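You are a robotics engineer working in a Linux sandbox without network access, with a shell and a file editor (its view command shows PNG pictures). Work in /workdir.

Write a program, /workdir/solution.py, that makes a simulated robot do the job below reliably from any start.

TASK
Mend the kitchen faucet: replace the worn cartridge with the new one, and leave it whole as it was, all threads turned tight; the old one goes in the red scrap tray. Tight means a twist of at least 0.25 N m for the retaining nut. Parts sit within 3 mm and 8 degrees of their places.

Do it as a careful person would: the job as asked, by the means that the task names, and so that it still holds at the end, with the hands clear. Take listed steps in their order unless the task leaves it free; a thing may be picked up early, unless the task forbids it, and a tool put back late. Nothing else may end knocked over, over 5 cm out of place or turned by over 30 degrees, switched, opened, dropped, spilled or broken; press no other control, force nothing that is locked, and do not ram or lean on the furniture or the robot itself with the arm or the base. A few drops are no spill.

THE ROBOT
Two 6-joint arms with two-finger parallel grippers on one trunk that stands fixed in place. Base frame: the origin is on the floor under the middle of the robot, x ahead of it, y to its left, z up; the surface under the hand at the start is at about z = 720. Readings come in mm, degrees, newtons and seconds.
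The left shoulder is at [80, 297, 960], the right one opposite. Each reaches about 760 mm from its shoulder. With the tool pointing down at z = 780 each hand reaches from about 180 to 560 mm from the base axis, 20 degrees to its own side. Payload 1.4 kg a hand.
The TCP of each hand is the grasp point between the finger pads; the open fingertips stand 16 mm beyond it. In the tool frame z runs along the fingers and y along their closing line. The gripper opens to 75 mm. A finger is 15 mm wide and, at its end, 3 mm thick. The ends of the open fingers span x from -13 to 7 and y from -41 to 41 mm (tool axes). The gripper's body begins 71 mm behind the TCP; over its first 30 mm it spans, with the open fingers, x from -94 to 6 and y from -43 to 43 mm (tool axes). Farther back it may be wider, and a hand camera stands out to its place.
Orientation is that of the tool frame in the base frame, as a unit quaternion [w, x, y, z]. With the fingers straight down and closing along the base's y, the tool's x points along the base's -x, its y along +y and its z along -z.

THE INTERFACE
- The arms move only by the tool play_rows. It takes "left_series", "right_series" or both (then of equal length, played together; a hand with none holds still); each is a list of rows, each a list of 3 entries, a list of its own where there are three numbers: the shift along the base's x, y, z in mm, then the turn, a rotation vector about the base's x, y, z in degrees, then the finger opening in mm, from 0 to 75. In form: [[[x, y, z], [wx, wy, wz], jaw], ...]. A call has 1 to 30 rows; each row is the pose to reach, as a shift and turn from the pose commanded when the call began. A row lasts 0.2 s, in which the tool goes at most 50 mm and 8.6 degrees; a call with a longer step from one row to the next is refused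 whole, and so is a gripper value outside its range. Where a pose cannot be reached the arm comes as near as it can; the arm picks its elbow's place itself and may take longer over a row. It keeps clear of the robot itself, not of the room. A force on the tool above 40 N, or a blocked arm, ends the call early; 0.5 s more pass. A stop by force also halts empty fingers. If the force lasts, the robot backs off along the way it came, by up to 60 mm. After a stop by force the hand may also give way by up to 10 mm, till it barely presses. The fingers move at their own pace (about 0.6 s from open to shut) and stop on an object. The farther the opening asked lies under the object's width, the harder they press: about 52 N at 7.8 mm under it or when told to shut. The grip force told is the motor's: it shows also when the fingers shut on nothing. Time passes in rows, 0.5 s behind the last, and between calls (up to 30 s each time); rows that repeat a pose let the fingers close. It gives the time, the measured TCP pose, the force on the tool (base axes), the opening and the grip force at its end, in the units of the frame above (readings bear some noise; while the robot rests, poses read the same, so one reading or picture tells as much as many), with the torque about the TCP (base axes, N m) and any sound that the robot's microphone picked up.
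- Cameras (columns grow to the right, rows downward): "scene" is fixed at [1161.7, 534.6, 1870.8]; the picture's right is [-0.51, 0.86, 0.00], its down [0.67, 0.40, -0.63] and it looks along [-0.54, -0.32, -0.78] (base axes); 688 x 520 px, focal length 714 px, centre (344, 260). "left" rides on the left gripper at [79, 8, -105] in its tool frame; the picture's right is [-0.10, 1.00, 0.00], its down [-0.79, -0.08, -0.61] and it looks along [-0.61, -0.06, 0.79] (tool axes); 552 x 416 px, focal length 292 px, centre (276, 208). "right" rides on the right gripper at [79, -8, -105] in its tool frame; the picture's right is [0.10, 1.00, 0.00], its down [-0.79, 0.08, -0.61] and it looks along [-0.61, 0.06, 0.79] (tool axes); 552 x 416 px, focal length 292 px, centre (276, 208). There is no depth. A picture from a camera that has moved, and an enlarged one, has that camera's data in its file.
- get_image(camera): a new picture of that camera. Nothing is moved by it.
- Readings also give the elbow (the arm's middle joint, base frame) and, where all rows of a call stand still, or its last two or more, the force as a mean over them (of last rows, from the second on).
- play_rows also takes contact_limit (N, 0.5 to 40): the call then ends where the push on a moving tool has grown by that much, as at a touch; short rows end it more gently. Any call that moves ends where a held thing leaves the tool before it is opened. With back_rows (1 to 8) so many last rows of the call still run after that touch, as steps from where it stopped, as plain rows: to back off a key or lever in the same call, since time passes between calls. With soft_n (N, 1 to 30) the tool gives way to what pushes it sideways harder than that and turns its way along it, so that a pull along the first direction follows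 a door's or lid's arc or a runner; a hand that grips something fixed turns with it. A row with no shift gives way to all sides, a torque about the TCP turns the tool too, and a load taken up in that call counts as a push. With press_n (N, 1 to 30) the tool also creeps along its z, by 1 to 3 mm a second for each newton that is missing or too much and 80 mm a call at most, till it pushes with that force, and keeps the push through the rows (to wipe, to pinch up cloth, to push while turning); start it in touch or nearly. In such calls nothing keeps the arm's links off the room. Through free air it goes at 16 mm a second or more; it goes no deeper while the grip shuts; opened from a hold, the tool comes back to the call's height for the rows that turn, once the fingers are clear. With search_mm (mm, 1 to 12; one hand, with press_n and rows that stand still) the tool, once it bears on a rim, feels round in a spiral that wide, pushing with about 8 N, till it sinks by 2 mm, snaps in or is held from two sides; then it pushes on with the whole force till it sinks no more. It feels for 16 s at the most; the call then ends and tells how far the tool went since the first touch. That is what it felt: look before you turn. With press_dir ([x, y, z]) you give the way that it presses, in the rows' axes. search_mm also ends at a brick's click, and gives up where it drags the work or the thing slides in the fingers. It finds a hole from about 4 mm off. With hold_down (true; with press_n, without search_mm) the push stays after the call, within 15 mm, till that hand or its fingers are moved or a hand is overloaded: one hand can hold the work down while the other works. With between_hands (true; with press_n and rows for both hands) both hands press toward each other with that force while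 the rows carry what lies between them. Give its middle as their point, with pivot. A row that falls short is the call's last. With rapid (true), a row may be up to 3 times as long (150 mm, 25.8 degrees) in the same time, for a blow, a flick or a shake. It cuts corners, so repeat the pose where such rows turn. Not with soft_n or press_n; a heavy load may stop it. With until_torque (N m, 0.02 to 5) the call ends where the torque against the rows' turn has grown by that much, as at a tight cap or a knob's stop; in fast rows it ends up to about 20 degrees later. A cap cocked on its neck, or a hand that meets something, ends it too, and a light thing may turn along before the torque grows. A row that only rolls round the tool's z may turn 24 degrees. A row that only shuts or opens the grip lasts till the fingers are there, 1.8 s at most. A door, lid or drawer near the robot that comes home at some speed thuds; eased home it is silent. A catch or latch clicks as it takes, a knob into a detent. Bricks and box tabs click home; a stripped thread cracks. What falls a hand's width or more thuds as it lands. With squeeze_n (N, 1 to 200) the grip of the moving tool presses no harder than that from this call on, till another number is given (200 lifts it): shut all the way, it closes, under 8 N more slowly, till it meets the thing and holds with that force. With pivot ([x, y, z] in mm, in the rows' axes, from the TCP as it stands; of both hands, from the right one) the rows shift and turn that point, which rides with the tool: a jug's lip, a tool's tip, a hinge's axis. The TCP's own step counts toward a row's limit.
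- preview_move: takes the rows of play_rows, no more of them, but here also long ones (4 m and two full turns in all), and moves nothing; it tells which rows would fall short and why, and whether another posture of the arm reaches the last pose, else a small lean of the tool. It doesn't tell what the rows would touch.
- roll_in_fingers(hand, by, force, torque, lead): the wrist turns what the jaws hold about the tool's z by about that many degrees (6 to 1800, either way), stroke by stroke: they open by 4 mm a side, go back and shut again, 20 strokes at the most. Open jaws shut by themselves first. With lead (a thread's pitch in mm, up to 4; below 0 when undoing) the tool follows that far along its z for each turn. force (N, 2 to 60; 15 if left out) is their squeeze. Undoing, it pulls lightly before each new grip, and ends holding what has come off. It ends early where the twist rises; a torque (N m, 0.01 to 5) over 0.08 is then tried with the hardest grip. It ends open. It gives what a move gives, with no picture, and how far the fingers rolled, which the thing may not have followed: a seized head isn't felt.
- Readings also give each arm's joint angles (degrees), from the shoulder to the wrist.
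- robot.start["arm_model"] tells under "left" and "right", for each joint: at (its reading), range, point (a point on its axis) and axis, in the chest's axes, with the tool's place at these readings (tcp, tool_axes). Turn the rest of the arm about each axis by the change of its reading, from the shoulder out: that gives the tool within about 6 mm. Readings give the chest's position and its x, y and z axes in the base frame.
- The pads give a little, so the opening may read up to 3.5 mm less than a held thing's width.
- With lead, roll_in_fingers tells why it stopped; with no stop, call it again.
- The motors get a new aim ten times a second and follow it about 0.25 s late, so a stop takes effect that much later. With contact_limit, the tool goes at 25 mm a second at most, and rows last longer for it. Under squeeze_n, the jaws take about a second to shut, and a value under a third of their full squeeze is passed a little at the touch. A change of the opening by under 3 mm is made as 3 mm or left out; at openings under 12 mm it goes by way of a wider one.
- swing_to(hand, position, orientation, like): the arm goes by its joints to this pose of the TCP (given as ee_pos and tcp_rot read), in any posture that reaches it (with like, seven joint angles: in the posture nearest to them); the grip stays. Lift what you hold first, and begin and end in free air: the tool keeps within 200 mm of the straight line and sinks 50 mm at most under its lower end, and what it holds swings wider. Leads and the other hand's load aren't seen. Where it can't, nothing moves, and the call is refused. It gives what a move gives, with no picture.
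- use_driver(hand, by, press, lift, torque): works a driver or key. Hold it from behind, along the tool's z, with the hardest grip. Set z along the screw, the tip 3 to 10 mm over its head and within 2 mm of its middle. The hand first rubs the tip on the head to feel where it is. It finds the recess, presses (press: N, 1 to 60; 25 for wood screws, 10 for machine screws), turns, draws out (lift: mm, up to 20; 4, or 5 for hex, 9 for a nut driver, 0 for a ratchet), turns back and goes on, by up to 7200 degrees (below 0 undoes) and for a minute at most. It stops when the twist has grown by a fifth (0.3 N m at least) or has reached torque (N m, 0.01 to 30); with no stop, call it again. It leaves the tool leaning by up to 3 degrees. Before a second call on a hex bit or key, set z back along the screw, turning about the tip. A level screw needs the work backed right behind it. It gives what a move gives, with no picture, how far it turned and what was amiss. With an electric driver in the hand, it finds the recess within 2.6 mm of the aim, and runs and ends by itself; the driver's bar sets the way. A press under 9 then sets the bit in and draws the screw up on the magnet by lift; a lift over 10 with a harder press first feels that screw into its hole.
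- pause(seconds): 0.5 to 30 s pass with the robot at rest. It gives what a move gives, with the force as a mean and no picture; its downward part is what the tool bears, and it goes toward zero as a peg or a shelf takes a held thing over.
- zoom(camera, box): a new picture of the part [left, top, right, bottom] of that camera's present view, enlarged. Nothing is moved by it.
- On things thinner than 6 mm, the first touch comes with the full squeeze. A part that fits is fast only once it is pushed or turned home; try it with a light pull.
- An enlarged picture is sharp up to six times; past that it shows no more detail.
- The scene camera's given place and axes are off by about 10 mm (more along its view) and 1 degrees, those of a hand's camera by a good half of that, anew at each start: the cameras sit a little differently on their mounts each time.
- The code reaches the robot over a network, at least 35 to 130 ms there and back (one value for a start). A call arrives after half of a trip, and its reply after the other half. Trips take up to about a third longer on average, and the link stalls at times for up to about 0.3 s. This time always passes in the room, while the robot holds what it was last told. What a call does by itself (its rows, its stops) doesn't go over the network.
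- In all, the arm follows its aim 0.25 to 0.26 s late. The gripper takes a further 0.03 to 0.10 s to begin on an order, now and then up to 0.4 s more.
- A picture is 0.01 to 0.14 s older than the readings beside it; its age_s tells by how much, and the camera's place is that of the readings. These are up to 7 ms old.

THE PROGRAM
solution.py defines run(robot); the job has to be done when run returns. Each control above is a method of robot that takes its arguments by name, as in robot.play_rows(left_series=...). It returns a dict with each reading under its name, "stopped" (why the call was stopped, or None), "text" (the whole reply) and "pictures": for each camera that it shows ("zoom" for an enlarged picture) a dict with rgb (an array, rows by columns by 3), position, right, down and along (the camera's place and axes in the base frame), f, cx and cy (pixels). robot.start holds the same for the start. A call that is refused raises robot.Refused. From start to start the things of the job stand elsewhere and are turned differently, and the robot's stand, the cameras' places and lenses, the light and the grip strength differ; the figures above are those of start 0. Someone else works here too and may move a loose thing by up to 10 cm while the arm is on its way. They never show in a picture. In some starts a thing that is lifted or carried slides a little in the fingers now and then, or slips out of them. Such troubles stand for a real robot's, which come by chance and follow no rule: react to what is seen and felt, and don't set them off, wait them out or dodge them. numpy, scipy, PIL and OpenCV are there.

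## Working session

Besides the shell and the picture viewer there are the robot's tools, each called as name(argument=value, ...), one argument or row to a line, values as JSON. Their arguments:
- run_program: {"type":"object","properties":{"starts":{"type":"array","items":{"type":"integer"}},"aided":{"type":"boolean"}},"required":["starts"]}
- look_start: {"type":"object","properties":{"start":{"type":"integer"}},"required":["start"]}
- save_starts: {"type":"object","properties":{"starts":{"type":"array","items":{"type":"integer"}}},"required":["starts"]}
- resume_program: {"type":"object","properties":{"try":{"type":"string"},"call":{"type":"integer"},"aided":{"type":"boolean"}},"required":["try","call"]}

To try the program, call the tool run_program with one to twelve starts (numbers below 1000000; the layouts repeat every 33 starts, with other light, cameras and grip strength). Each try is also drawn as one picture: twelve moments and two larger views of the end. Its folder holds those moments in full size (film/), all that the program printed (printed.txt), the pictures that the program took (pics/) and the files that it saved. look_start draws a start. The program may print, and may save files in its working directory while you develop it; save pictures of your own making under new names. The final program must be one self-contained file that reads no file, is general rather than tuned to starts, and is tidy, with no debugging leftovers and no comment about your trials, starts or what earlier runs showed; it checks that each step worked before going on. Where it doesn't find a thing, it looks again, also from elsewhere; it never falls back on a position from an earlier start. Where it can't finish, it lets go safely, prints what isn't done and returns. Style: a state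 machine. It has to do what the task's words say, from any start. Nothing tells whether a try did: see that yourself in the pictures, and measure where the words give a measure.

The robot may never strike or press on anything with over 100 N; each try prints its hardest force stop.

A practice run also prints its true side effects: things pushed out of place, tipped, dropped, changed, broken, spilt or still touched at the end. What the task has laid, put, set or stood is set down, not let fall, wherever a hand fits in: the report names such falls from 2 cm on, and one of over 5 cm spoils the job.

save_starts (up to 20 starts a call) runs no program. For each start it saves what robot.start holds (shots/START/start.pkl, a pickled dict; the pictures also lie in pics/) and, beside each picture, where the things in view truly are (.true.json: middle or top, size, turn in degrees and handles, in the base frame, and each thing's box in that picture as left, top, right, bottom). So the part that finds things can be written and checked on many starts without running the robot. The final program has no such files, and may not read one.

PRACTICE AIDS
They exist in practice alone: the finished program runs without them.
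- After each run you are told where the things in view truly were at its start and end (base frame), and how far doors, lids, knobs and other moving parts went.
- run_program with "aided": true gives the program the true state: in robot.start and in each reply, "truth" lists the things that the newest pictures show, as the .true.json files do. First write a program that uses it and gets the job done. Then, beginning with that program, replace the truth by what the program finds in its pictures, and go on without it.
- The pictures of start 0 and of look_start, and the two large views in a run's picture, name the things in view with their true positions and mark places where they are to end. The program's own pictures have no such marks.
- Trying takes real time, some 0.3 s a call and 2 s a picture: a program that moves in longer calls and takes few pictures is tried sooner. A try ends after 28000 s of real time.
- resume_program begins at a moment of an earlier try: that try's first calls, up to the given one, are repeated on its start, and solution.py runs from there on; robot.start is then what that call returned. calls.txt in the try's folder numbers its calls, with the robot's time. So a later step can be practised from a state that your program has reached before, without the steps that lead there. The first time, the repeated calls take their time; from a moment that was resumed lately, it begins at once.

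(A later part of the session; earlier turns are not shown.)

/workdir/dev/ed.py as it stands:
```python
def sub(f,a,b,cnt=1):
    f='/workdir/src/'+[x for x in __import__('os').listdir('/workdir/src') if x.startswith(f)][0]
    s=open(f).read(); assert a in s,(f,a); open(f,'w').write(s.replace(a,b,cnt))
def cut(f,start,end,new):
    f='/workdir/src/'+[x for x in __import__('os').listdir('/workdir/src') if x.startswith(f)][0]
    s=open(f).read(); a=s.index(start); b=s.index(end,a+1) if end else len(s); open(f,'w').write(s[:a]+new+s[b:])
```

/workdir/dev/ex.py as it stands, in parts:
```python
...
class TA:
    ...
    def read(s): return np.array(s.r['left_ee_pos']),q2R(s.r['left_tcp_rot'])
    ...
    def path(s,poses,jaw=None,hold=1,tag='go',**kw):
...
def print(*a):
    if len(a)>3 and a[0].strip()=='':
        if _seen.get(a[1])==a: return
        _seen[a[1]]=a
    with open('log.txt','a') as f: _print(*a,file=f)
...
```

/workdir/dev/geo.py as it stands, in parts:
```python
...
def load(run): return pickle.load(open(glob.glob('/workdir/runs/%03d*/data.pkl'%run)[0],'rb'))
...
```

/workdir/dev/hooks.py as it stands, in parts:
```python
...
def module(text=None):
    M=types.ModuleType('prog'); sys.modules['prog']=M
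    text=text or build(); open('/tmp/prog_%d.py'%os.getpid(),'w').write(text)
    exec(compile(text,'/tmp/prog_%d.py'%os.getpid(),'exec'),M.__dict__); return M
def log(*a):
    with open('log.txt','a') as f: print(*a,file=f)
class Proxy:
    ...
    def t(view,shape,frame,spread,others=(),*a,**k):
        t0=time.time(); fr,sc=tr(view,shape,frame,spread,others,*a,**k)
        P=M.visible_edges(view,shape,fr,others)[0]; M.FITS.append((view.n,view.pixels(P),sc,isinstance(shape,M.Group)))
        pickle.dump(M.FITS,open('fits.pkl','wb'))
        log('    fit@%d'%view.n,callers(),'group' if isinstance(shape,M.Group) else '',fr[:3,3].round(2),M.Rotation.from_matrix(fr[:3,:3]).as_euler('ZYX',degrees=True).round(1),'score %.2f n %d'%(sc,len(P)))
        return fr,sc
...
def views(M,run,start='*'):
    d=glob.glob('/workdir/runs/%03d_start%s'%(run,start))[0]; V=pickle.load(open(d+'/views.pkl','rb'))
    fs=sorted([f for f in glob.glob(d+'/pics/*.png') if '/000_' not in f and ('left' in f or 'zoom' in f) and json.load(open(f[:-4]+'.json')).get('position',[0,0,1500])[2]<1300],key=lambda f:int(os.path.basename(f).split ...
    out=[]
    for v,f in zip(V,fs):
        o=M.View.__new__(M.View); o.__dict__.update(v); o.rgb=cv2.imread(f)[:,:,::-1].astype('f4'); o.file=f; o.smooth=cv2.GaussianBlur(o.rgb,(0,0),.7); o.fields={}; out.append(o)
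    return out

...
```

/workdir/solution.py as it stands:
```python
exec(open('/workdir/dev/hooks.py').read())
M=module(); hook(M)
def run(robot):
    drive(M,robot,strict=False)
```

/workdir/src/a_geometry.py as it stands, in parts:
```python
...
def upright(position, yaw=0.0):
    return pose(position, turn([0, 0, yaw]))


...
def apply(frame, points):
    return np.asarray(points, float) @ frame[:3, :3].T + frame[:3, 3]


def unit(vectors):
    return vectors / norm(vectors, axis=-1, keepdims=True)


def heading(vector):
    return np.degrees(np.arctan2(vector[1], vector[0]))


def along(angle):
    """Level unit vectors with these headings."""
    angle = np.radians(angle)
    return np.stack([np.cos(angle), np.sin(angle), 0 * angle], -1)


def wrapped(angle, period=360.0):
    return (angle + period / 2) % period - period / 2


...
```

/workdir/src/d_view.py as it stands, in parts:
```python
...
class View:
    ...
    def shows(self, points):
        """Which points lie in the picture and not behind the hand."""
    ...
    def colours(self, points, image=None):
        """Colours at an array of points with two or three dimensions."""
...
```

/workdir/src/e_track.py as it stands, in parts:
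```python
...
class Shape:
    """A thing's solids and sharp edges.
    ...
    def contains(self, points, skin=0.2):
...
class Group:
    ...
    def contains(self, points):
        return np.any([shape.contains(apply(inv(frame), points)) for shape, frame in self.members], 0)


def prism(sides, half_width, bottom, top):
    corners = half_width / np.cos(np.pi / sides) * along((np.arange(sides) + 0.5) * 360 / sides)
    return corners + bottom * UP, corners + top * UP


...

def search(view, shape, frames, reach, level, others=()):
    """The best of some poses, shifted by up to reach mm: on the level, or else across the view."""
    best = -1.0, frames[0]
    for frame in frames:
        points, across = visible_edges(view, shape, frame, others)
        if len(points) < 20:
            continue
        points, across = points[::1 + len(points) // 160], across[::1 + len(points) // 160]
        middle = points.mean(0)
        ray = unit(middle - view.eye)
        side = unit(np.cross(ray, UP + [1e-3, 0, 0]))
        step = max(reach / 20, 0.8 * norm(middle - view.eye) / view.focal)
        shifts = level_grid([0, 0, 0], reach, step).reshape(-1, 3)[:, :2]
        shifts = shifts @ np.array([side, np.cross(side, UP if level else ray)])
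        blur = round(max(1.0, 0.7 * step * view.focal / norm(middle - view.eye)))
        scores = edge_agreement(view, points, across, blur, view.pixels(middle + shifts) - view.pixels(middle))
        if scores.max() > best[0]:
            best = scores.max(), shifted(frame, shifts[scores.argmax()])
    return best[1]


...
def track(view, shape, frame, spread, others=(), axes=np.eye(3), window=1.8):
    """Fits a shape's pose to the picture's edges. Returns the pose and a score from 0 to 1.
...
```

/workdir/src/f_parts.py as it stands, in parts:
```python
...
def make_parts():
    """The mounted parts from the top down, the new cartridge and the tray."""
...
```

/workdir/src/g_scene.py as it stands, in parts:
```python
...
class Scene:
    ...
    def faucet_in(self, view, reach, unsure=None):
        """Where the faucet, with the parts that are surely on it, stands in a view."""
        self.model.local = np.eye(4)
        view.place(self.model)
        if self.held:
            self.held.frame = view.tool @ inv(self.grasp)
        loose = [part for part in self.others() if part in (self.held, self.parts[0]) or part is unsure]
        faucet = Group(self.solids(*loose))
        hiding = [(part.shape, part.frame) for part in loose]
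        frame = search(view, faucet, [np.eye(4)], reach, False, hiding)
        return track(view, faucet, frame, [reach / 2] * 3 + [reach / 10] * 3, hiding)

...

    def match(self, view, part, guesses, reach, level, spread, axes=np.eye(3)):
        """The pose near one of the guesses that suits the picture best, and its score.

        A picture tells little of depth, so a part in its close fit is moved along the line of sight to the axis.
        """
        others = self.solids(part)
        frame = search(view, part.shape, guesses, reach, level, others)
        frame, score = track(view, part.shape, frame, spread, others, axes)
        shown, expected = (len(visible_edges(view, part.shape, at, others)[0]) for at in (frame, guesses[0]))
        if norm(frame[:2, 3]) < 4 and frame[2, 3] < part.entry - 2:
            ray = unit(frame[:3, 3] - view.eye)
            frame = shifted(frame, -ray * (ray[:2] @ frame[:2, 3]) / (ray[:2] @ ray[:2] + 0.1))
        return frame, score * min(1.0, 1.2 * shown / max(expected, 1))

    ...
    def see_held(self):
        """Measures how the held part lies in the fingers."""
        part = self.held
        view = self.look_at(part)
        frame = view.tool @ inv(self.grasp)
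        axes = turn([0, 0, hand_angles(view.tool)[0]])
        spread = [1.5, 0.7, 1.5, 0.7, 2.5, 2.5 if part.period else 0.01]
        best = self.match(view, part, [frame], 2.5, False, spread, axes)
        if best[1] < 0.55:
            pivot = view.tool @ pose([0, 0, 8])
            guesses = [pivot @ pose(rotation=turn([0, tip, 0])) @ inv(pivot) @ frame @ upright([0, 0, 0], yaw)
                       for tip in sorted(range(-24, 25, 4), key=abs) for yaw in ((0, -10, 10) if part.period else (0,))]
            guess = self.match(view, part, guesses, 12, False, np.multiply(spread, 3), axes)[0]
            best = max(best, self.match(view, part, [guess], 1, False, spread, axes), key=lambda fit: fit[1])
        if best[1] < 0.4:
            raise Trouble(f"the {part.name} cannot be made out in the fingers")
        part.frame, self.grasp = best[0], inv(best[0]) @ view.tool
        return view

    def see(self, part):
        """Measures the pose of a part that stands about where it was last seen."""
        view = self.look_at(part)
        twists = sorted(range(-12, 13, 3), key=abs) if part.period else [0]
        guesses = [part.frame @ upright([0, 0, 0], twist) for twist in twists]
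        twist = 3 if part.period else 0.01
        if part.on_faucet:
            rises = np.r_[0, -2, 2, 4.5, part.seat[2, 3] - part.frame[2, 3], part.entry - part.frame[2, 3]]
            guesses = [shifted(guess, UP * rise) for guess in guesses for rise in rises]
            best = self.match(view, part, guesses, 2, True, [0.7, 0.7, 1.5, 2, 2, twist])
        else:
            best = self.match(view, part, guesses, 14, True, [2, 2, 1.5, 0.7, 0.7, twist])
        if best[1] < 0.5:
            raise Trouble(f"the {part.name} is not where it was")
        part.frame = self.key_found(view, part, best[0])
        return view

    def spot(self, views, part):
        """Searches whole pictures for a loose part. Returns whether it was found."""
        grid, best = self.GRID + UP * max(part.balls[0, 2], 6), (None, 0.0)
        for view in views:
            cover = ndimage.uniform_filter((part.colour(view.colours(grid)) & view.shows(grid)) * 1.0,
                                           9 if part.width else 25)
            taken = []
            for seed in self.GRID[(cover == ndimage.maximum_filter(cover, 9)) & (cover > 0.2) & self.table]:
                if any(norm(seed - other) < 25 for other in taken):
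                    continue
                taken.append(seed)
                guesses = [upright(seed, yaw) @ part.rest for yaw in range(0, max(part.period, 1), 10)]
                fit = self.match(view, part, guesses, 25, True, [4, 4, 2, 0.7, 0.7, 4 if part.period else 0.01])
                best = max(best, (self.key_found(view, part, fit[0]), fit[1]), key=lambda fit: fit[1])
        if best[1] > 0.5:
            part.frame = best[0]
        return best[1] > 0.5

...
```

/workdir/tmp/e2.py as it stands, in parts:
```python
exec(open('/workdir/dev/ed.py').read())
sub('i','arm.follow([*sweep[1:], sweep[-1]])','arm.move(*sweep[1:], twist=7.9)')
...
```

View /workdir/tmp/m1.png

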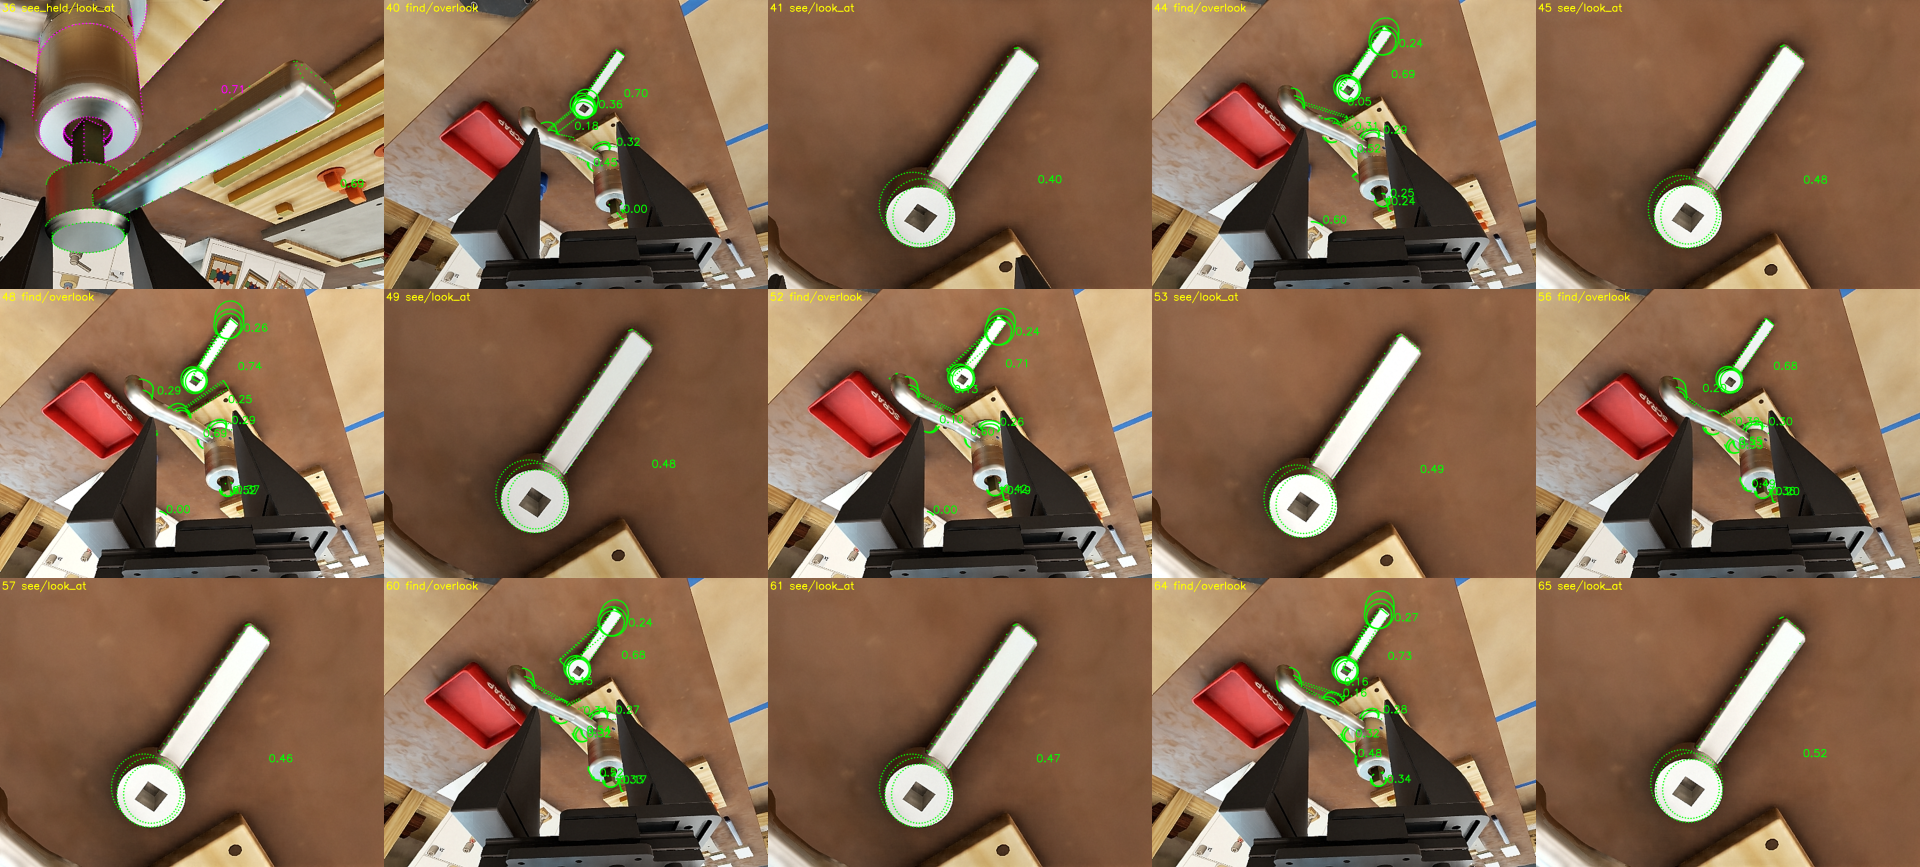

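View /workdir/tmp/m2.png

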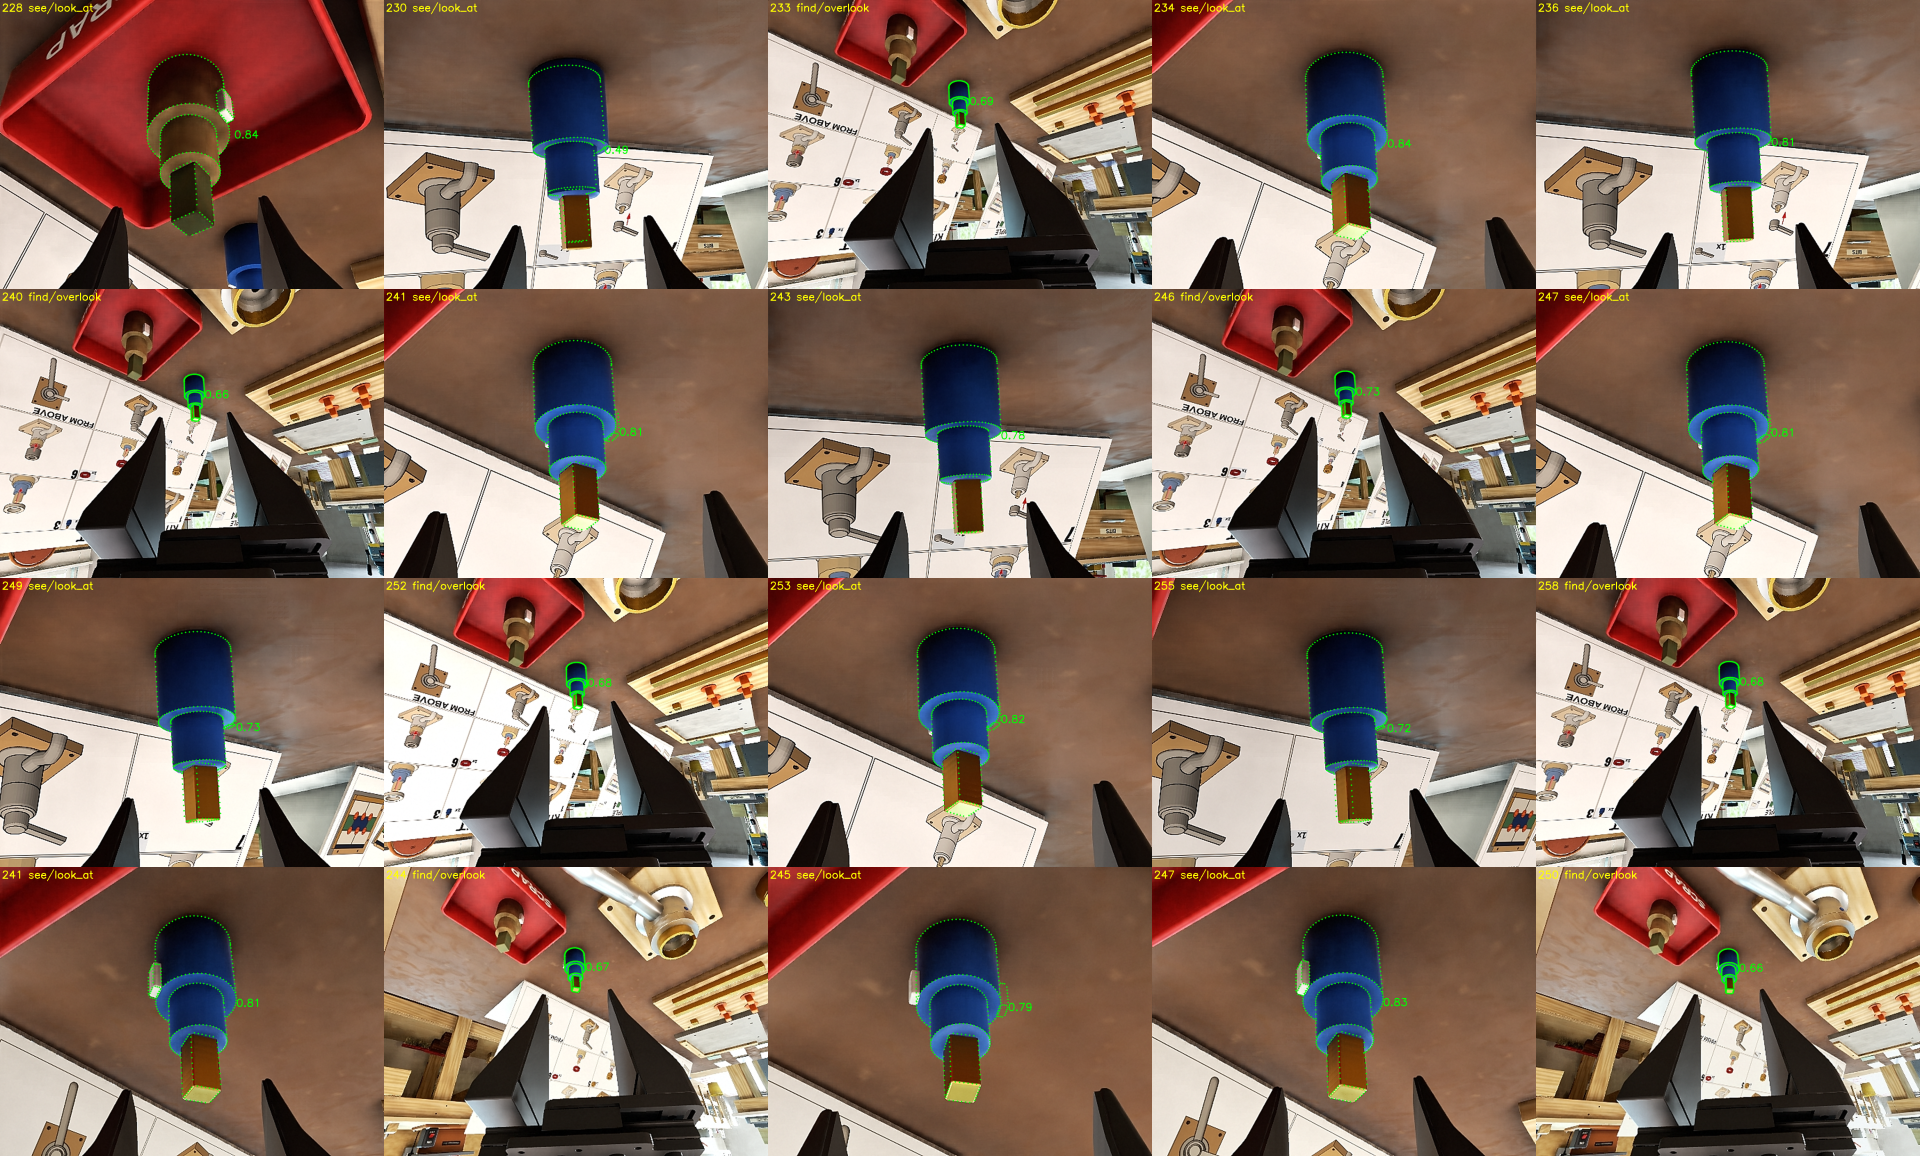

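```bash
cd /workdir; for d in runs/026_*; do echo $d $(stat -c %y $d/job_0000* | cut -c12-19) $(stat -c %y $d/log.txt | cut -c12-19); done; ls -d runs/02*; cat > dev/keyset.py <<'E'
"""Views of standing cartridges with true yaw."""
exec(open('/workdir/dev/hooks.py').read())
import re
def keyset(M,runs):
    out=[]
    for d in sorted(glob.glob('/workdir/runs/*')):
        run,start=int(os.path.basename(d)[:3]),os.path.basename(d).split('start')[-1]
        if run not in runs or not os.path.exists(d+'/views.pkl') or not start.isdigit() or int(start)>19: continue
        T={t['name']:t for f in glob.glob('/workdir/shots/%s/pics/*true.json'%start) for t in json.load(open(f))['things']}
        L=open(d+'/log.txt').read(); m=re.search(r'== (\d+) LIFT new',L); last=int(m.group(1)) if m else 1e9
        F=np.array(T['dome cover']['centre'][:2]+[720]); c=T['new cartridge']
        fr=M.upright(np.array(c['centre'])-F-[0,0,40],c['yaw']-90); fr[:3,3]-=fr[:3,0]*1.5
        for v in views(M,run,start):
            if 17<v.n<last and v.shows(M.apply(fr,[[0,0,0],[0,0,80],[20,20,30],[-20,-20,30]])).all(): v.tag='%d/%s/%d'%(run,start,v.n); out.append((v,fr))
    return out
E
cat > tmp/k1.py <<'E'
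exec(open('/workdir/dev/keyset.py').read())
M=module(); from prog import *
part=make_parts()[6]
KEY=np.array(list(product((18,19,20),(-2.5,0,2.5),(23,26,29,32,33.5))),float)
BARE=Shape(tubes=part.shape.tubes,circles=[(1,0,0,0)],blocks=[prism(4,5.8,55.3,79.8)])
def sign(view,frame):
    points=apply(frame,KEY)
    sights=points[:,None]+unit(view.eye-points)[:,None]*np.arange(1.0,70.0,1.5)[:,None]
    seen=view.shows(points)&~BARE.contains(apply(inv(frame),sights),-0.5).any(1)
    if seen.sum()<3: return 0,0
    ray=unit(points.mean(0)-view.eye); side=unit(np.cross(ray,UP)); plane=np.array([side,np.cross(side,ray)])
    ring=along(np.arange(0,360,10))[:,:2]
    flat=(points-points.mean(0))@plane.T
    around=points[(flat@ring.T).argmax(0)]+3*ring@plane
    a=np.log(view.colours(points[seen],view.smooth)+12); b=np.log(view.colours(around,view.smooth)+12)
    inside=np.median(a,0)
    return np.percentile(norm(b-inside,axis=1),25),seen.mean()
for v,fr in keyset(M,range(20,27)):
    f=search(v,part.shape,[fr],14,True); f,s=track(v,part.shape,f,[2,2,1.5,.7,.7,3])
    if s<0.4: continue
    err=wrapped(heading(f[:3,0])-heading(fr[:3,0])); ray=unit(f[:3,3]+40*UP-v.eye)
    print(v.tag,'mm/px %.2f elev %2.0f keyaz %4.0f score %.2f yawerr %5.1f'%(norm(f[:3,3]-v.eye)/v.focal,-np.degrees(np.arcsin(ray[2])),wrapped(heading(fr[:3,0])-heading(-ray)),s,err),' '.join('%.2f/%.1f'%sign(v,f@upright([0,0,0],y)) for y in (0,90,180,270)))
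E
python tmp/k1.py
```

```text
runs/026_start1 13:51:10 14:46:30
runs/026_start11 13:51:15 14:18:37
runs/026_start13 13:51:17 14:16:18
runs/026_start3 13:51:14 14:20:19
runs/020_start0
runs/021_start0
runs/022_start0
runs/023_start0
runs/024_start0
runs/025_start0
runs/025_start11
runs/026_start1
runs/026_start11
runs/026_start13
runs/026_start3
20/0/19 mm/px 1.19 elev 58 keyaz  120 score 0.60 yawerr  -0.7 1.56/0.4 0.00/0.0 0.47/1.0 0.74/1.0
21/0/239 mm/px 0.33 elev 52 keyaz -152 score 0.83 yawerr  -1.7 0.00/0.0 0.20/1.0 0.34/1.0 0.08/0.3
25/0/19 mm/px 1.19 elev 58 keyaz  120 score 0.61 yawerr  -0.9 1.50/0.4 0.00/0.0 0.53/1.0 0.65/1.0
25/0/207 mm/px 0.33 elev 52 keyaz -151 score 0.82 yawerr  -1.8 0.00/0.0 0.23/1.0 0.40/1.0 0.07/0.3
25/11/23 mm/px 1.27 elev 42 keyaz   87 score 0.65 yawerr   0.4 0.42/0.9 0.00/0.0 0.25/0.8 0.34/1.0
25/11/25 mm/px 1.28 elev 44 keyaz   67 score 0.66 yawerr  -0.2 1.09/1.0 0.00/0.0 0.27/0.4 0.57/1.0
25/11/33 mm/px 1.29 elev 41 keyaz   87 score 0.66 yawerr  -0.2 0.37/0.9 0.00/0.0 0.24/0.8 0.57/1.0
25/11/35 mm/px 1.28 elev 44 keyaz   67 score 0.64 yawerr  -0.1 0.85/1.0 0.00/0.0 0.26/0.4 0.47/1.0
25/11/37 mm/px 1.38 elev 42 keyaz  108 score 0.62 yawerr  -0.8 0.83/0.5 0.00/0.0 0.28/1.0 0.66/1.0
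25/11/43 mm/px 1.17 elev 46 keyaz   43 score 0.65 yawerr  -0.4 1.30/1.0 0.20/0.2 0.42/0.1 0.62/1.0
25/11/45 mm/px 1.22 elev 51 keyaz   82 score 0.64 yawerr   0.5 0.98/1.0 0.00/0.0 0.18/0.8 0.66/1.0
26/1/19 mm/px 0.81 elev 34 keyaz  -15 score 0.70 yawerr   0.3 1.49/1.0 0.25/1.0 0.00/0.0 0.21/0.6
26/1/21 mm/px 0.89 elev 56 keyaz   98 score 0.69 yawerr  -1.0 1.24/0.8 0.00/0.0 0.19/1.0 0.61/1.0
26/1/31 mm/px 1.19 elev 54 keyaz   54 score 0.59 yawerr  -0.9 1.23/1.0 0.62/0.1 0.28/0.3 0.80/1.0
26/1/33 mm/px 1.12 elev 69 keyaz  -12 score 0.68 yawerr   0.1 1.38/1.0 0.26/1.0 0.00/0.0 0.26/0.7
26/1/60 mm/px 0.66 elev 50 keyaz   36 score 0.80 yawerr  -1.0 1.25/1.0 0.15/0.3 0.00/0.0 0.77/1.0
26/1/195 mm/px 1.29 elev 51 keyaz   -8 score 0.70 yawerr   0.6 1.13/1.0 0.27/1.0 0.00/0.0 0.28/0.8
26/1/207 mm/px 0.34 elev 51 keyaz  -31 score 0.80 yawerr   0.6 1.50/1.0 0.42/1.0 0.00/0.0 0.08/0.3
26/1/209 mm/px 0.36 elev 43 keyaz  -28 score 0.74 yawerr   0.5 2.07/1.0 0.27/1.0 0.00/0.0 0.16/0.3
26/11/23 mm/px 1.28 elev 42 keyaz   87 score 0.65 yawerr   0.6 0.63/0.9 0.00/0.0 0.22/0.8 0.35/1.0
26/11/25 mm/px 1.28 elev 44 keyaz   67 score 0.67 yawerr  -0.1 1.09/1.0 0.00/0.0 0.26/0.4 0.45/1.0
26/11/231 mm/px 0.74 elev 35 keyaz   63 score 0.75 yawerr   0.7 0.74/1.0 0.00/0.0 0.09/0.3 0.42/1.0
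26/11/241 mm/px 0.35 elev 39 keyaz   63 score 0.82 yawerr   1.2 0.96/1.0 0.00/0.0 0.09/0.3 0.45/1.0
26/11/244 mm/px 1.30 elev 43 keyaz   74 score 0.64 yawerr   0.2 0.55/1.0 0.00/0.0 0.20/0.6 0.31/1.0
26/11/245 mm/px 0.32 elev 43 keyaz   74 score 0.86 yawerr   0.8 0.98/1.0 0.00/0.0 0.10/0.6 0.31/1.0
26/11/247 mm/px 0.35 elev 38 keyaz   62 score 0.82 yawerr   0.5 1.05/1.0 0.00/0.0 0.09/0.3 0.53/1.0
26/11/250 mm/px 1.29 elev 43 keyaz   74 score 0.61 yawerr   0.5 0.85/1.0 0.00/0.0 0.21/0.6 0.38/1.0
26/11/251 mm/px 0.32 elev 43 keyaz   74 score 0.83 yawerr   0.6 1.08/1.0 0.00/0.0 0.11/0.6 0.33/1.0
26/11/253 mm/px 0.35 elev 39 keyaz   67 score 0.81 yawerr   0.7 1.01/1.0 0.00/0.0 0.10/0.3 0.37/1.0
26/11/256 mm/px 1.29 elev 43 keyaz   74 score 0.63 yawerr   0.5 0.73/1.0 0.00/0.0 0.24/0.5 0.48/1.0
26/11/257 mm/px 0.32 elev 43 keyaz   74 score 0.86 yawerr   0.7 0.98/1.0 0.00/0.0 0.09/0.5 0.33/1.0
26/11/259 mm/px 0.35 elev 39 keyaz   71 score 0.81 yawerr   0.7 0.88/1.0 0.00/0.0 0.11/0.5 0.35/1.0
26/11/262 mm/px 1.29 elev 43 keyaz   74 score 0.63 yawerr   0.1 0.71/1.0 0.00/0.0 0.18/0.5 0.48/1.0
26/11/263 mm/px 0.32 elev 43 keyaz   74 score 0.84 yawerr   0.3 0.92/1.0 0.00/0.0 0.09/0.5 0.40/1.0
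26/11/265 mm/px 0.35 elev 39 keyaz   62 score 0.82 yawerr   0.7 1.12/1.0 0.00/0.0 0.09/0.3 0.50/1.0
26/11/268 mm/px 1.29 elev 43 keyaz   74 score 0.63 yawerr   0.4 0.85/1.0 0.00/0.0 0.20/0.6 0.42/1.0
26/11/269 mm/px 0.32 elev 43 keyaz   74 score 0.84 yawerr   0.5 1.17/1.0 0.00/0.0 0.11/0.6 0.32/1.0
26/11/271 mm/px 0.35 elev 39 keyaz   63 score 0.80 yawerr   1.1 0.98/1.0 0.00/0.0 0.08/0.3 0.48/1.0
26/11/274 mm/px 1.29 elev 43 keyaz   74 score 0.63 yawerr   0.2 0.71/1.0 0.00/0.0 0.15/0.5 0.47/1.0
26/11/275 mm/px 0.32 elev 43 keyaz   74 score 0.84 yawerr   0.3 0.81/1.0 0.00/0.0 0.08/0.5 0.34/1.0
26/11/277 mm/px 0.35 elev 39 keyaz   62 score 0.81 yawerr   1.0 1.04/1.0 0.00/0.0 0.09/0.3 0.48/1.0
26/11/280 mm/px 1.29 elev 43 keyaz   74 score 0.64 yawerr  -0.0 0.62/1.0 0.00/0.0 0.19/0.5 0.41/1.0
26/11/281 mm/px 0.32 elev 43 keyaz   74 score 0.84 yawerr   0.7 1.09/1.0 0.00/0.0 0.12/0.6 0.37/1.0
26/13/21 mm/px 1.62 elev 32 keyaz  167 score 0.67 yawerr   0.5 0.00/0.0 0.19/0.7 0.33/1.0 0.16/1.0
26/13/23 mm/px 1.37 elev 40 keyaz  149 score 0.68 yawerr   0.5 0.00/0.0 0.38/0.3 0.51/1.0 0.63/1.0
26/13/230 mm/px 0.37 elev 14 keyaz  169 score 0.50 yawerr  -0.5 0.00/0.0 0.74/0.6 0.21/1.0 0.14/1.0
26/13/233 mm/px 1.30 elev 33 keyaz  146 score 0.68 yawerr   0.2 0.00/0.0 0.34/0.2 0.46/1.0 1.04/1.0
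26/13/234 mm/px 0.33 elev 33 keyaz  146 score 0.84 yawerr   1.8 0.00/0.0 0.03/0.2 0.37/1.0 0.97/1.0
26/13/236 mm/px 0.36 elev 16 keyaz  166 score 0.80 yawerr   0.4 0.00/0.0 0.24/0.5 0.29/1.0 0.13/1.0
26/13/240 mm/px 1.30 elev 32 keyaz  146 score 0.68 yawerr  -0.4 0.00/0.0 0.38/0.2 0.45/1.0 0.88/1.0
26/13/241 mm/px 0.32 elev 32 keyaz  146 score 0.84 yawerr   1.9 0.00/0.0 0.04/0.2 0.39/1.0 0.90/1.0
26/13/243 mm/px 0.37 elev 14 keyaz  169 score 0.47 yawerr   0.7 0.00/0.0 0.22/0.7 0.15/1.0 0.96/1.0
26/13/246 mm/px 1.30 elev 32 keyaz  146 score 0.71 yawerr   0.2 0.00/0.0 0.31/0.2 0.49/1.0 0.97/1.0
26/13/247 mm/px 0.33 elev 32 keyaz  146 score 0.84 yawerr   1.5 0.00/0.0 0.05/0.2 0.39/1.0 0.88/1.0
26/13/249 mm/px 0.37 elev 18 keyaz  151 score 0.42 yawerr   0.2 0.00/0.0 0.16/0.2 0.29/1.0 0.57/1.0
26/13/252 mm/px 1.30 elev 32 keyaz  146 score 0.68 yawerr   0.3 0.00/0.0 0.36/0.2 0.51/1.0 0.96/1.0
26/13/253 mm/px 0.33 elev 32 keyaz  146 score 0.86 yawerr   2.0 0.00/0.0 0.03/0.2 0.38/1.0 0.96/1.0
26/13/255 mm/px 0.37 elev 18 keyaz  153 score 0.46 yawerr   0.2 0.00/0.0 0.16/0.2 0.22/1.0 0.63/1.0
26/13/258 mm/px 1.30 elev 32 keyaz  146 score 0.70 yawerr  -0.3 0.00/0.0 0.42/0.2 0.50/1.0 1.05/1.0
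26/13/259 mm/px 0.33 elev 32 keyaz  146 score 0.84 yawerr   0.8 0.00/0.0 0.03/0.2 0.40/1.0 0.83/1.0
26/13/261 mm/px 0.36 elev 16 keyaz  165 score 0.76 yawerr   0.3 0.00/0.0 0.29/0.4 0.21/1.0 0.16/1.0
26/13/265 mm/px 1.30 elev 32 keyaz  145 score 0.69 yawerr  -0.3 0.00/0.0 0.32/0.2 0.48/1.0 0.98/1.0
26/13/266 mm/px 0.33 elev 32 keyaz  145 score 0.83 yawerr   1.1 0.00/0.0 0.06/0.2 0.40/1.0 0.85/1.0
26/13/268 mm/px 0.37 elev 18 keyaz  155 score 0.45 yawerr   0.4 0.00/0.0 0.12/0.2 0.21/1.0 0.77/1.0
26/13/272 mm/px 1.29 elev 32 keyaz  146 score 0.68 yawerr  -0.7 0.00/0.0 0.35/0.2 0.55/1.0 0.81/1.0
26/13/273 mm/px 0.33 elev 32 keyaz  146 score 0.84 yawerr   1.7 0.00/0.0 0.05/0.2 0.40/1.0 0.89/1.0
26/3/21 mm/px 1.70 elev 31 keyaz   94 score 0.45 yawerr  -0.8 0.41/0.8 0.00/0.0 0.19/1.0 0.69/1.0
26/3/23 mm/px 1.43 elev 39 keyaz   75 score 0.62 yawerr   0.1 0.62/1.0 0.00/0.0 0.33/0.6 0.39/1.0
26/3/242 mm/px 1.08 elev 33 keyaz  113 score 0.67 yawerr  -0.4 0.73/0.4 0.00/0.0 0.30/1.0 0.23/1.0
26/3/256 mm/px 0.36 elev 19 keyaz   64 score 0.73 yawerr   1.3 0.63/1.0 0.00/0.0 0.12/0.2 0.38/1.0
26/3/258 mm/px 0.36 elev 11 keyaz   59 score 0.55 yawerr   3.1 0.22/1.0 0.00/0.0 0.00/0.0 0.28/1.0
```

```bash
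cd /workdir; python - <<'E'
exec(open('/workdir/dev/ed.py').read())
sub('e','''def search(view, shape, frames, reach, level, others=()):
    """The best of some poses, shifted by up to reach mm: on the level, or else across the view."""''','''def search(view, shape, frames, reach, rise, others=()):
    """The best of some poses, each shifted by up to reach mm across the view.

    rise, from 0 to 1, tells how freely the height may change.
    """''')
sub('e','''        side = unit(np.cross(ray, UP + [1e-3, 0, 0]))
''','''        side = unit(np.cross(ray, UP + [1e-3, 0, 0]))
        onward = np.cross(side, ray) * [1, 1, rise + 0.005]
''')
sub('e','''np.array([side, np.cross(side, UP if level else ray)])''','''np.array([side, onward / (onward @ np.cross(side, ray))])''')
s=open('src/g_scene.py').read()
s=s.replace('reach, False, hiding','reach, 1, hiding').replace('2.5, False,','2.5, 1,').replace('12, False,','12, 1,').replace('1, False, spread','1, 1, spread').replace('2, True,','2, 0,').replace('14, True,','14, 0.15,').replace('25, True,','25, 0,').replace('reach, level','reach, rise')
open('src/g_scene.py','w').write(s)
E
sed -i 's/14,True/14,0.15/; s/    inside=np.median(a,0)/    pass/; s/return np.percentile(norm(b-inside,axis=1),25),seen.mean()/return np.median(np.percentile(norm(a[:,None]-b,axis=2),10,axis=1)),seen.mean()/' tmp/k1.py; python tmp/k1.py | awk 'NR<28 || NR>41' | cut -c1-130
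```

```text
20/0/19 mm/px 1.19 elev 58 keyaz  120 score 0.59 yawerr  -0.8 0.94/0.4 0.00/0.0 0.29/1.0 0.47/1.0
21/0/239 mm/px 0.33 elev 52 keyaz -152 score 0.83 yawerr  -1.7 0.00/0.0 0.21/1.0 0.15/1.0 0.04/0.3
25/0/19 mm/px 1.19 elev 58 keyaz  120 score 0.61 yawerr  -0.9 0.97/0.4 0.00/0.0 0.33/1.0 0.35/1.0
25/0/207 mm/px 0.33 elev 52 keyaz -151 score 0.82 yawerr  -1.8 0.00/0.0 0.16/1.0 0.17/1.0 0.04/0.3
25/11/23 mm/px 1.27 elev 42 keyaz   87 score 0.64 yawerr   0.5 0.38/0.9 0.00/0.0 0.18/0.8 0.18/1.0
25/11/25 mm/px 1.28 elev 44 keyaz   67 score 0.66 yawerr  -0.1 0.98/1.0 0.00/0.0 0.24/0.4 0.34/1.0
25/11/33 mm/px 1.28 elev 41 keyaz   87 score 0.66 yawerr  -0.1 0.34/0.9 0.00/0.0 0.16/0.8 0.24/1.0
25/11/35 mm/px 1.28 elev 44 keyaz   67 score 0.63 yawerr  -0.2 0.79/1.0 0.00/0.0 0.22/0.4 0.23/1.0
25/11/37 mm/px 1.38 elev 42 keyaz  108 score 0.62 yawerr  -0.8 0.70/0.5 0.00/0.0 0.24/1.0 0.28/1.0
25/11/43 mm/px 1.17 elev 46 keyaz   43 score 0.65 yawerr  -0.3 1.24/1.0 0.17/0.2 0.26/0.1 0.44/1.0
25/11/45 mm/px 1.22 elev 51 keyaz   82 score 0.64 yawerr   0.4 0.93/1.0 0.00/0.0 0.11/0.8 0.36/1.0
26/1/19 mm/px 0.80 elev 34 keyaz  -15 score 0.74 yawerr   0.2 1.46/1.0 0.19/1.0 0.00/0.0 0.16/0.6
26/1/21 mm/px 0.89 elev 56 keyaz   98 score 0.70 yawerr  -1.0 0.96/0.8 0.00/0.0 0.15/1.0 0.29/1.0
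26/1/31 mm/px 1.19 elev 54 keyaz   54 score 0.58 yawerr  -0.9 1.10/1.0 0.20/0.1 0.16/0.3 0.60/1.0
26/1/33 mm/px 1.12 elev 69 keyaz  -12 score 0.68 yawerr   0.1 1.27/1.0 0.24/1.0 0.00/0.0 0.25/0.7
26/1/60 mm/px 0.66 elev 50 keyaz   36 score 0.80 yawerr  -1.0 1.13/1.0 0.14/0.3 0.00/0.0 0.48/1.0
26/1/195 mm/px 1.28 elev 51 keyaz   -8 score 0.70 yawerr   0.6 1.03/1.0 0.23/1.0 0.00/0.0 0.23/0.8
26/1/207 mm/px 0.34 elev 51 keyaz  -31 score 0.80 yawerr   0.6 1.43/1.0 0.38/1.0 0.00/0.0 0.04/0.3
26/1/209 mm/px 0.36 elev 43 keyaz  -28 score 0.74 yawerr   0.6 1.85/1.0 0.20/1.0 0.00/0.0 0.07/0.3
26/11/23 mm/px 1.28 elev 42 keyaz   87 score 0.65 yawerr   0.6 0.51/0.9 0.00/0.0 0.18/0.8 0.20/1.0
26/11/25 mm/px 1.28 elev 44 keyaz   67 score 0.67 yawerr  -0.1 0.95/1.0 0.00/0.0 0.22/0.4 0.34/1.0
26/11/231 mm/px 0.74 elev 35 keyaz   63 score 0.75 yawerr   0.7 0.66/1.0 0.00/0.0 0.05/0.3 0.31/1.0
26/11/241 mm/px 0.35 elev 39 keyaz   63 score 0.82 yawerr   1.2 0.91/1.0 0.00/0.0 0.03/0.3 0.36/1.0
26/11/244 mm/px 1.30 elev 43 keyaz   74 score 0.64 yawerr   0.1 0.45/1.0 0.00/0.0 0.20/0.6 0.20/1.0
26/11/245 mm/px 0.32 elev 43 keyaz   74 score 0.86 yawerr   0.8 0.96/1.0 0.00/0.0 0.08/0.6 0.22/1.0
26/11/247 mm/px 0.35 elev 38 keyaz   62 score 0.82 yawerr   0.5 1.04/1.0 0.00/0.0 0.04/0.3 0.42/1.0
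26/11/250 mm/px 1.29 elev 43 keyaz   74 score 0.61 yawerr   0.9 0.81/1.0 0.00/0.0 0.21/0.6 0.22/1.0
26/11/280 mm/px 1.29 elev 43 keyaz   74 score 0.64 yawerr   0.1 0.58/1.0 0.00/0.0 0.18/0.5 0.27/1.0
26/11/281 mm/px 0.32 elev 43 keyaz   74 score 0.84 yawerr   0.5 1.06/1.0 0.00/0.0 0.08/0.6 0.22/1.0
26/13/21 mm/px 1.62 elev 32 keyaz  167 score 0.67 yawerr   0.4 0.00/0.0 0.17/0.7 0.21/1.0 0.18/1.0
26/13/23 mm/px 1.37 elev 40 keyaz  149 score 0.67 yawerr   0.5 0.00/0.0 0.33/0.3 0.38/1.0 0.43/1.0
26/13/230 mm/px 0.35 elev 14 keyaz  168 score 0.79 yawerr   0.1 0.00/0.0 0.26/0.6 0.09/1.0 0.07/1.0
26/13/233 mm/px 1.29 elev 33 keyaz  146 score 0.68 yawerr   0.1 0.00/0.0 0.24/0.2 0.45/1.0 0.56/1.0
26/13/234 mm/px 0.33 elev 33 keyaz  146 score 0.84 yawerr   1.8 0.00/0.0 0.04/0.2 0.34/1.0 0.54/1.0
26/13/236 mm/px 0.36 elev 16 keyaz  166 score 0.81 yawerr   0.4 0.00/0.0 0.21/0.5 0.09/1.0 0.17/1.0
26/13/240 mm/px 1.30 elev 32 keyaz  146 score 0.68 yawerr  -0.3 0.00/0.0 0.31/0.2 0.34/1.0 0.52/1.0
26/13/241 mm/px 0.32 elev 32 keyaz  146 score 0.85 yawerr   1.9 0.00/0.0 0.02/0.2 0.35/1.0 0.45/1.0
26/13/243 mm/px 0.36 elev 14 keyaz  169 score 0.79 yawerr   0.0 0.00/0.0 0.24/0.7 0.10/1.0 0.05/1.0
26/13/246 mm/px 1.29 elev 32 keyaz  146 score 0.71 yawerr   0.3 0.00/0.0 0.23/0.2 0.41/1.0 0.51/1.0
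26/13/247 mm/px 0.33 elev 32 keyaz  146 score 0.84 yawerr   1.6 0.00/0.0 0.02/0.2 0.36/1.0 0.37/1.0
26/13/249 mm/px 0.35 elev 18 keyaz  152 score 0.78 yawerr   1.2 0.00/0.0 0.09/0.2 0.21/1.0 0.21/1.0
26/13/252 mm/px 1.29 elev 32 keyaz  146 score 0.69 yawerr   0.1 0.00/0.0 0.29/0.2 0.49/1.0 0.54/1.0
26/13/253 mm/px 0.32 elev 32 keyaz  146 score 0.86 yawerr   2.0 0.00/0.0 0.03/0.2 0.34/1.0 0.52/1.0
26/13/255 mm/px 0.36 elev 18 keyaz  153 score 0.78 yawerr   1.2 0.00/0.0 0.10/0.2 0.15/1.0 0.22/1.0
26/13/258 mm/px 1.29 elev 32 keyaz  146 score 0.70 yawerr  -0.2 0.00/0.0 0.34/0.2 0.38/1.0 0.53/1.0
26/13/259 mm/px 0.32 elev 32 keyaz  146 score 0.84 yawerr   1.8 0.00/0.0 0.02/0.2 0.36/1.0 0.46/1.0
26/13/261 mm/px 0.36 elev 16 keyaz  165 score 0.79 yawerr   0.6 0.00/0.0 0.23/0.4 0.10/1.0 0.23/1.0
26/13/265 mm/px 1.29 elev 32 keyaz  145 score 0.69 yawerr  -0.3 0.00/0.0 0.24/0.2 0.38/1.0 0.54/1.0
26/13/266 mm/px 0.33 elev 32 keyaz  145 score 0.85 yawerr   1.5 0.00/0.0 0.02/0.2 0.36/1.0 0.44/1.0
26/13/268 mm/px 0.36 elev 18 keyaz  155 score 0.78 yawerr   1.2 0.00/0.0 0.09/0.2 0.13/1.0 0.26/1.0
26/13/272 mm/px 1.29 elev 32 keyaz  146 score 0.68 yawerr  -0.7 0.00/0.0 0.28/0.2 0.47/1.0 0.47/1.0
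26/13/273 mm/px 0.33 elev 32 keyaz  146 score 0.85 yawerr   1.7 0.00/0.0 0.04/0.2 0.36/1.0 0.40/1.0
26/3/21 mm/px 1.70 elev 31 keyaz   94 score 0.46 yawerr  -0.7 0.32/0.8 0.00/0.0 0.18/1.0 0.51/1.0
26/3/23 mm/px 1.42 elev 39 keyaz   75 score 0.61 yawerr  -0.0 0.50/1.0 0.00/0.0 0.25/0.6 0.26/1.0
26/3/242 mm/px 1.08 elev 33 keyaz  113 score 0.67 yawerr  -0.4 0.62/0.4 0.00/0.0 0.29/1.0 0.14/1.0
26/3/256 mm/px 0.36 elev 19 keyaz   64 score 0.74 yawerr   1.0 0.61/1.0 0.00/0.0 0.08/0.2 0.18/1.0
26/3/258 mm/px 0.36 elev 11 keyaz   59 score 0.60 yawerr   0.7 0.60/1.0 0.00/0.0 0.00/0.0 0.23/1.0
```

```bash
cd /workdir; sed -i 's/return np.median(np.percentile(norm(a\[:,None\]-b,axis=2),10,axis=1)),seen.mean()/return np.median(np.percentile(norm(a[:,None]-b,axis=2),10,axis=1)*(a[:,0]>a[:,2]-0.45)),seen.mean()/' tmp/k1.py; python tmp/k1.py | awk '{split($(NF-3),a,"\/");split($(NF-2),b,"\/");split($(NF-1),c,"\/");split($NF,d,"\/"); m=b[1]; if(c[1]>m)m=c[1]; if(d[1]>m)m=d[1]; printf "%s px%s %s|%s  ", $1,$3, $(NF-3), m; if(NR%4==0) print ""}' 2>/dev/null
```

```text
20/0/19 px1.19 0.94/0.4|0.27  21/0/239 px0.33 0.00/0.0|0.10  25/0/19 px1.19 0.97/0.4|0.28  25/0/207 px0.33 0.00/0.0|0.12  
25/11/23 px1.27 0.38/0.9|0.18  25/11/25 px1.28 0.98/1.0|0.24  25/11/33 px1.28 0.34/0.9|0.16  25/11/35 px1.28 0.79/1.0|0.22  
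25/11/37 px1.38 0.70/0.5|0.24  25/11/43 px1.17 1.24/1.0|0.26  25/11/45 px1.22 0.93/1.0|0.11  26/1/19 px0.80 1.46/1.0|0.17  
26/1/21 px0.89 0.96/0.8|0.15  26/1/31 px1.19 1.10/1.0|0.20  26/1/33 px1.12 1.27/1.0|0.25  26/1/60 px0.66 1.13/1.0|0.14  
26/1/195 px1.28 1.03/1.0|0.23  26/1/207 px0.34 1.43/1.0|0.20  26/1/209 px0.36 1.85/1.0|0.12  26/11/23 px1.28 0.51/0.9|0.18  
26/11/25 px1.28 0.95/1.0|0.22  26/11/231 px0.74 0.66/1.0|0.05  26/11/241 px0.35 0.91/1.0|0.03  26/11/244 px1.30 0.45/1.0|0.20  
26/11/245 px0.32 0.96/1.0|0.08  26/11/247 px0.35 1.04/1.0|0.04  26/11/250 px1.29 0.81/1.0|0.21  26/11/251 px0.32 1.04/1.0|0.06  
26/11/253 px0.35 0.94/1.0|0.05  26/11/256 px1.29 0.63/1.0|0.22  26/11/257 px0.32 0.95/1.0|0.07  26/11/259 px0.35 0.85/1.0|0.07  
26/11/262 px1.29 0.65/1.0|0.17  26/11/263 px0.32 0.90/1.0|0.06  26/11/265 px0.35 1.10/1.0|0.05  26/11/268 px1.29 0.83/1.0|0.19  
26/11/269 px0.32 1.17/1.0|0.06  26/11/271 px0.35 0.95/1.0|0.06  26/11/274 px1.29 0.62/1.0|0.13  26/11/275 px0.32 0.82/1.0|0.04  
26/11/277 px0.35 1.02/1.0|0.05  26/11/280 px1.29 0.58/1.0|0.18  26/11/281 px0.32 1.06/1.0|0.08  26/13/21 px1.62 0.00/0.0|0.18  
26/13/23 px1.37 0.00/0.0|0.33  26/13/230 px0.35 0.00/0.0|0.26  26/13/233 px1.29 0.00/0.0|0.24  26/13/234 px0.33 0.00/0.0|0.04  
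26/13/236 px0.36 0.00/0.0|0.21  26/13/240 px1.30 0.00/0.0|0.31  26/13/241 px0.32 0.00/0.0|0.02  26/13/243 px0.36 0.00/0.0|0.24  
26/13/246 px1.29 0.00/0.0|0.23  26/13/247 px0.33 0.00/0.0|0.02  26/13/249 px0.35 0.00/0.0|0.09  26/13/252 px1.29 0.00/0.0|0.29  
26/13/253 px0.32 0.00/0.0|0.03  26/13/255 px0.36 0.00/0.0|0.10  26/13/258 px1.29 0.00/0.0|0.34  26/13/259 px0.32 0.00/0.0|0.02  
26/13/261 px0.36 0.00/0.0|0.23  26/13/265 px1.29 0.00/0.0|0.24  26/13/266 px0.33 0.00/0.0|0.02  26/13/268 px0.36 0.00/0.0|0.11  
26/13/272 px1.29 0.00/0.0|0.28  26/13/273 px0.33 0.00/0.0|0.04  26/3/21 px1.70 0.32/0.8|0.18  26/3/23 px1.42 0.50/1.0|0.25  
26/3/242 px1.08 0.62/0.4|0.27  26/3/256 px0.36 0.61/1.0|0.08  26/3/258 px0.36 0.60/1.0|0.00  
```

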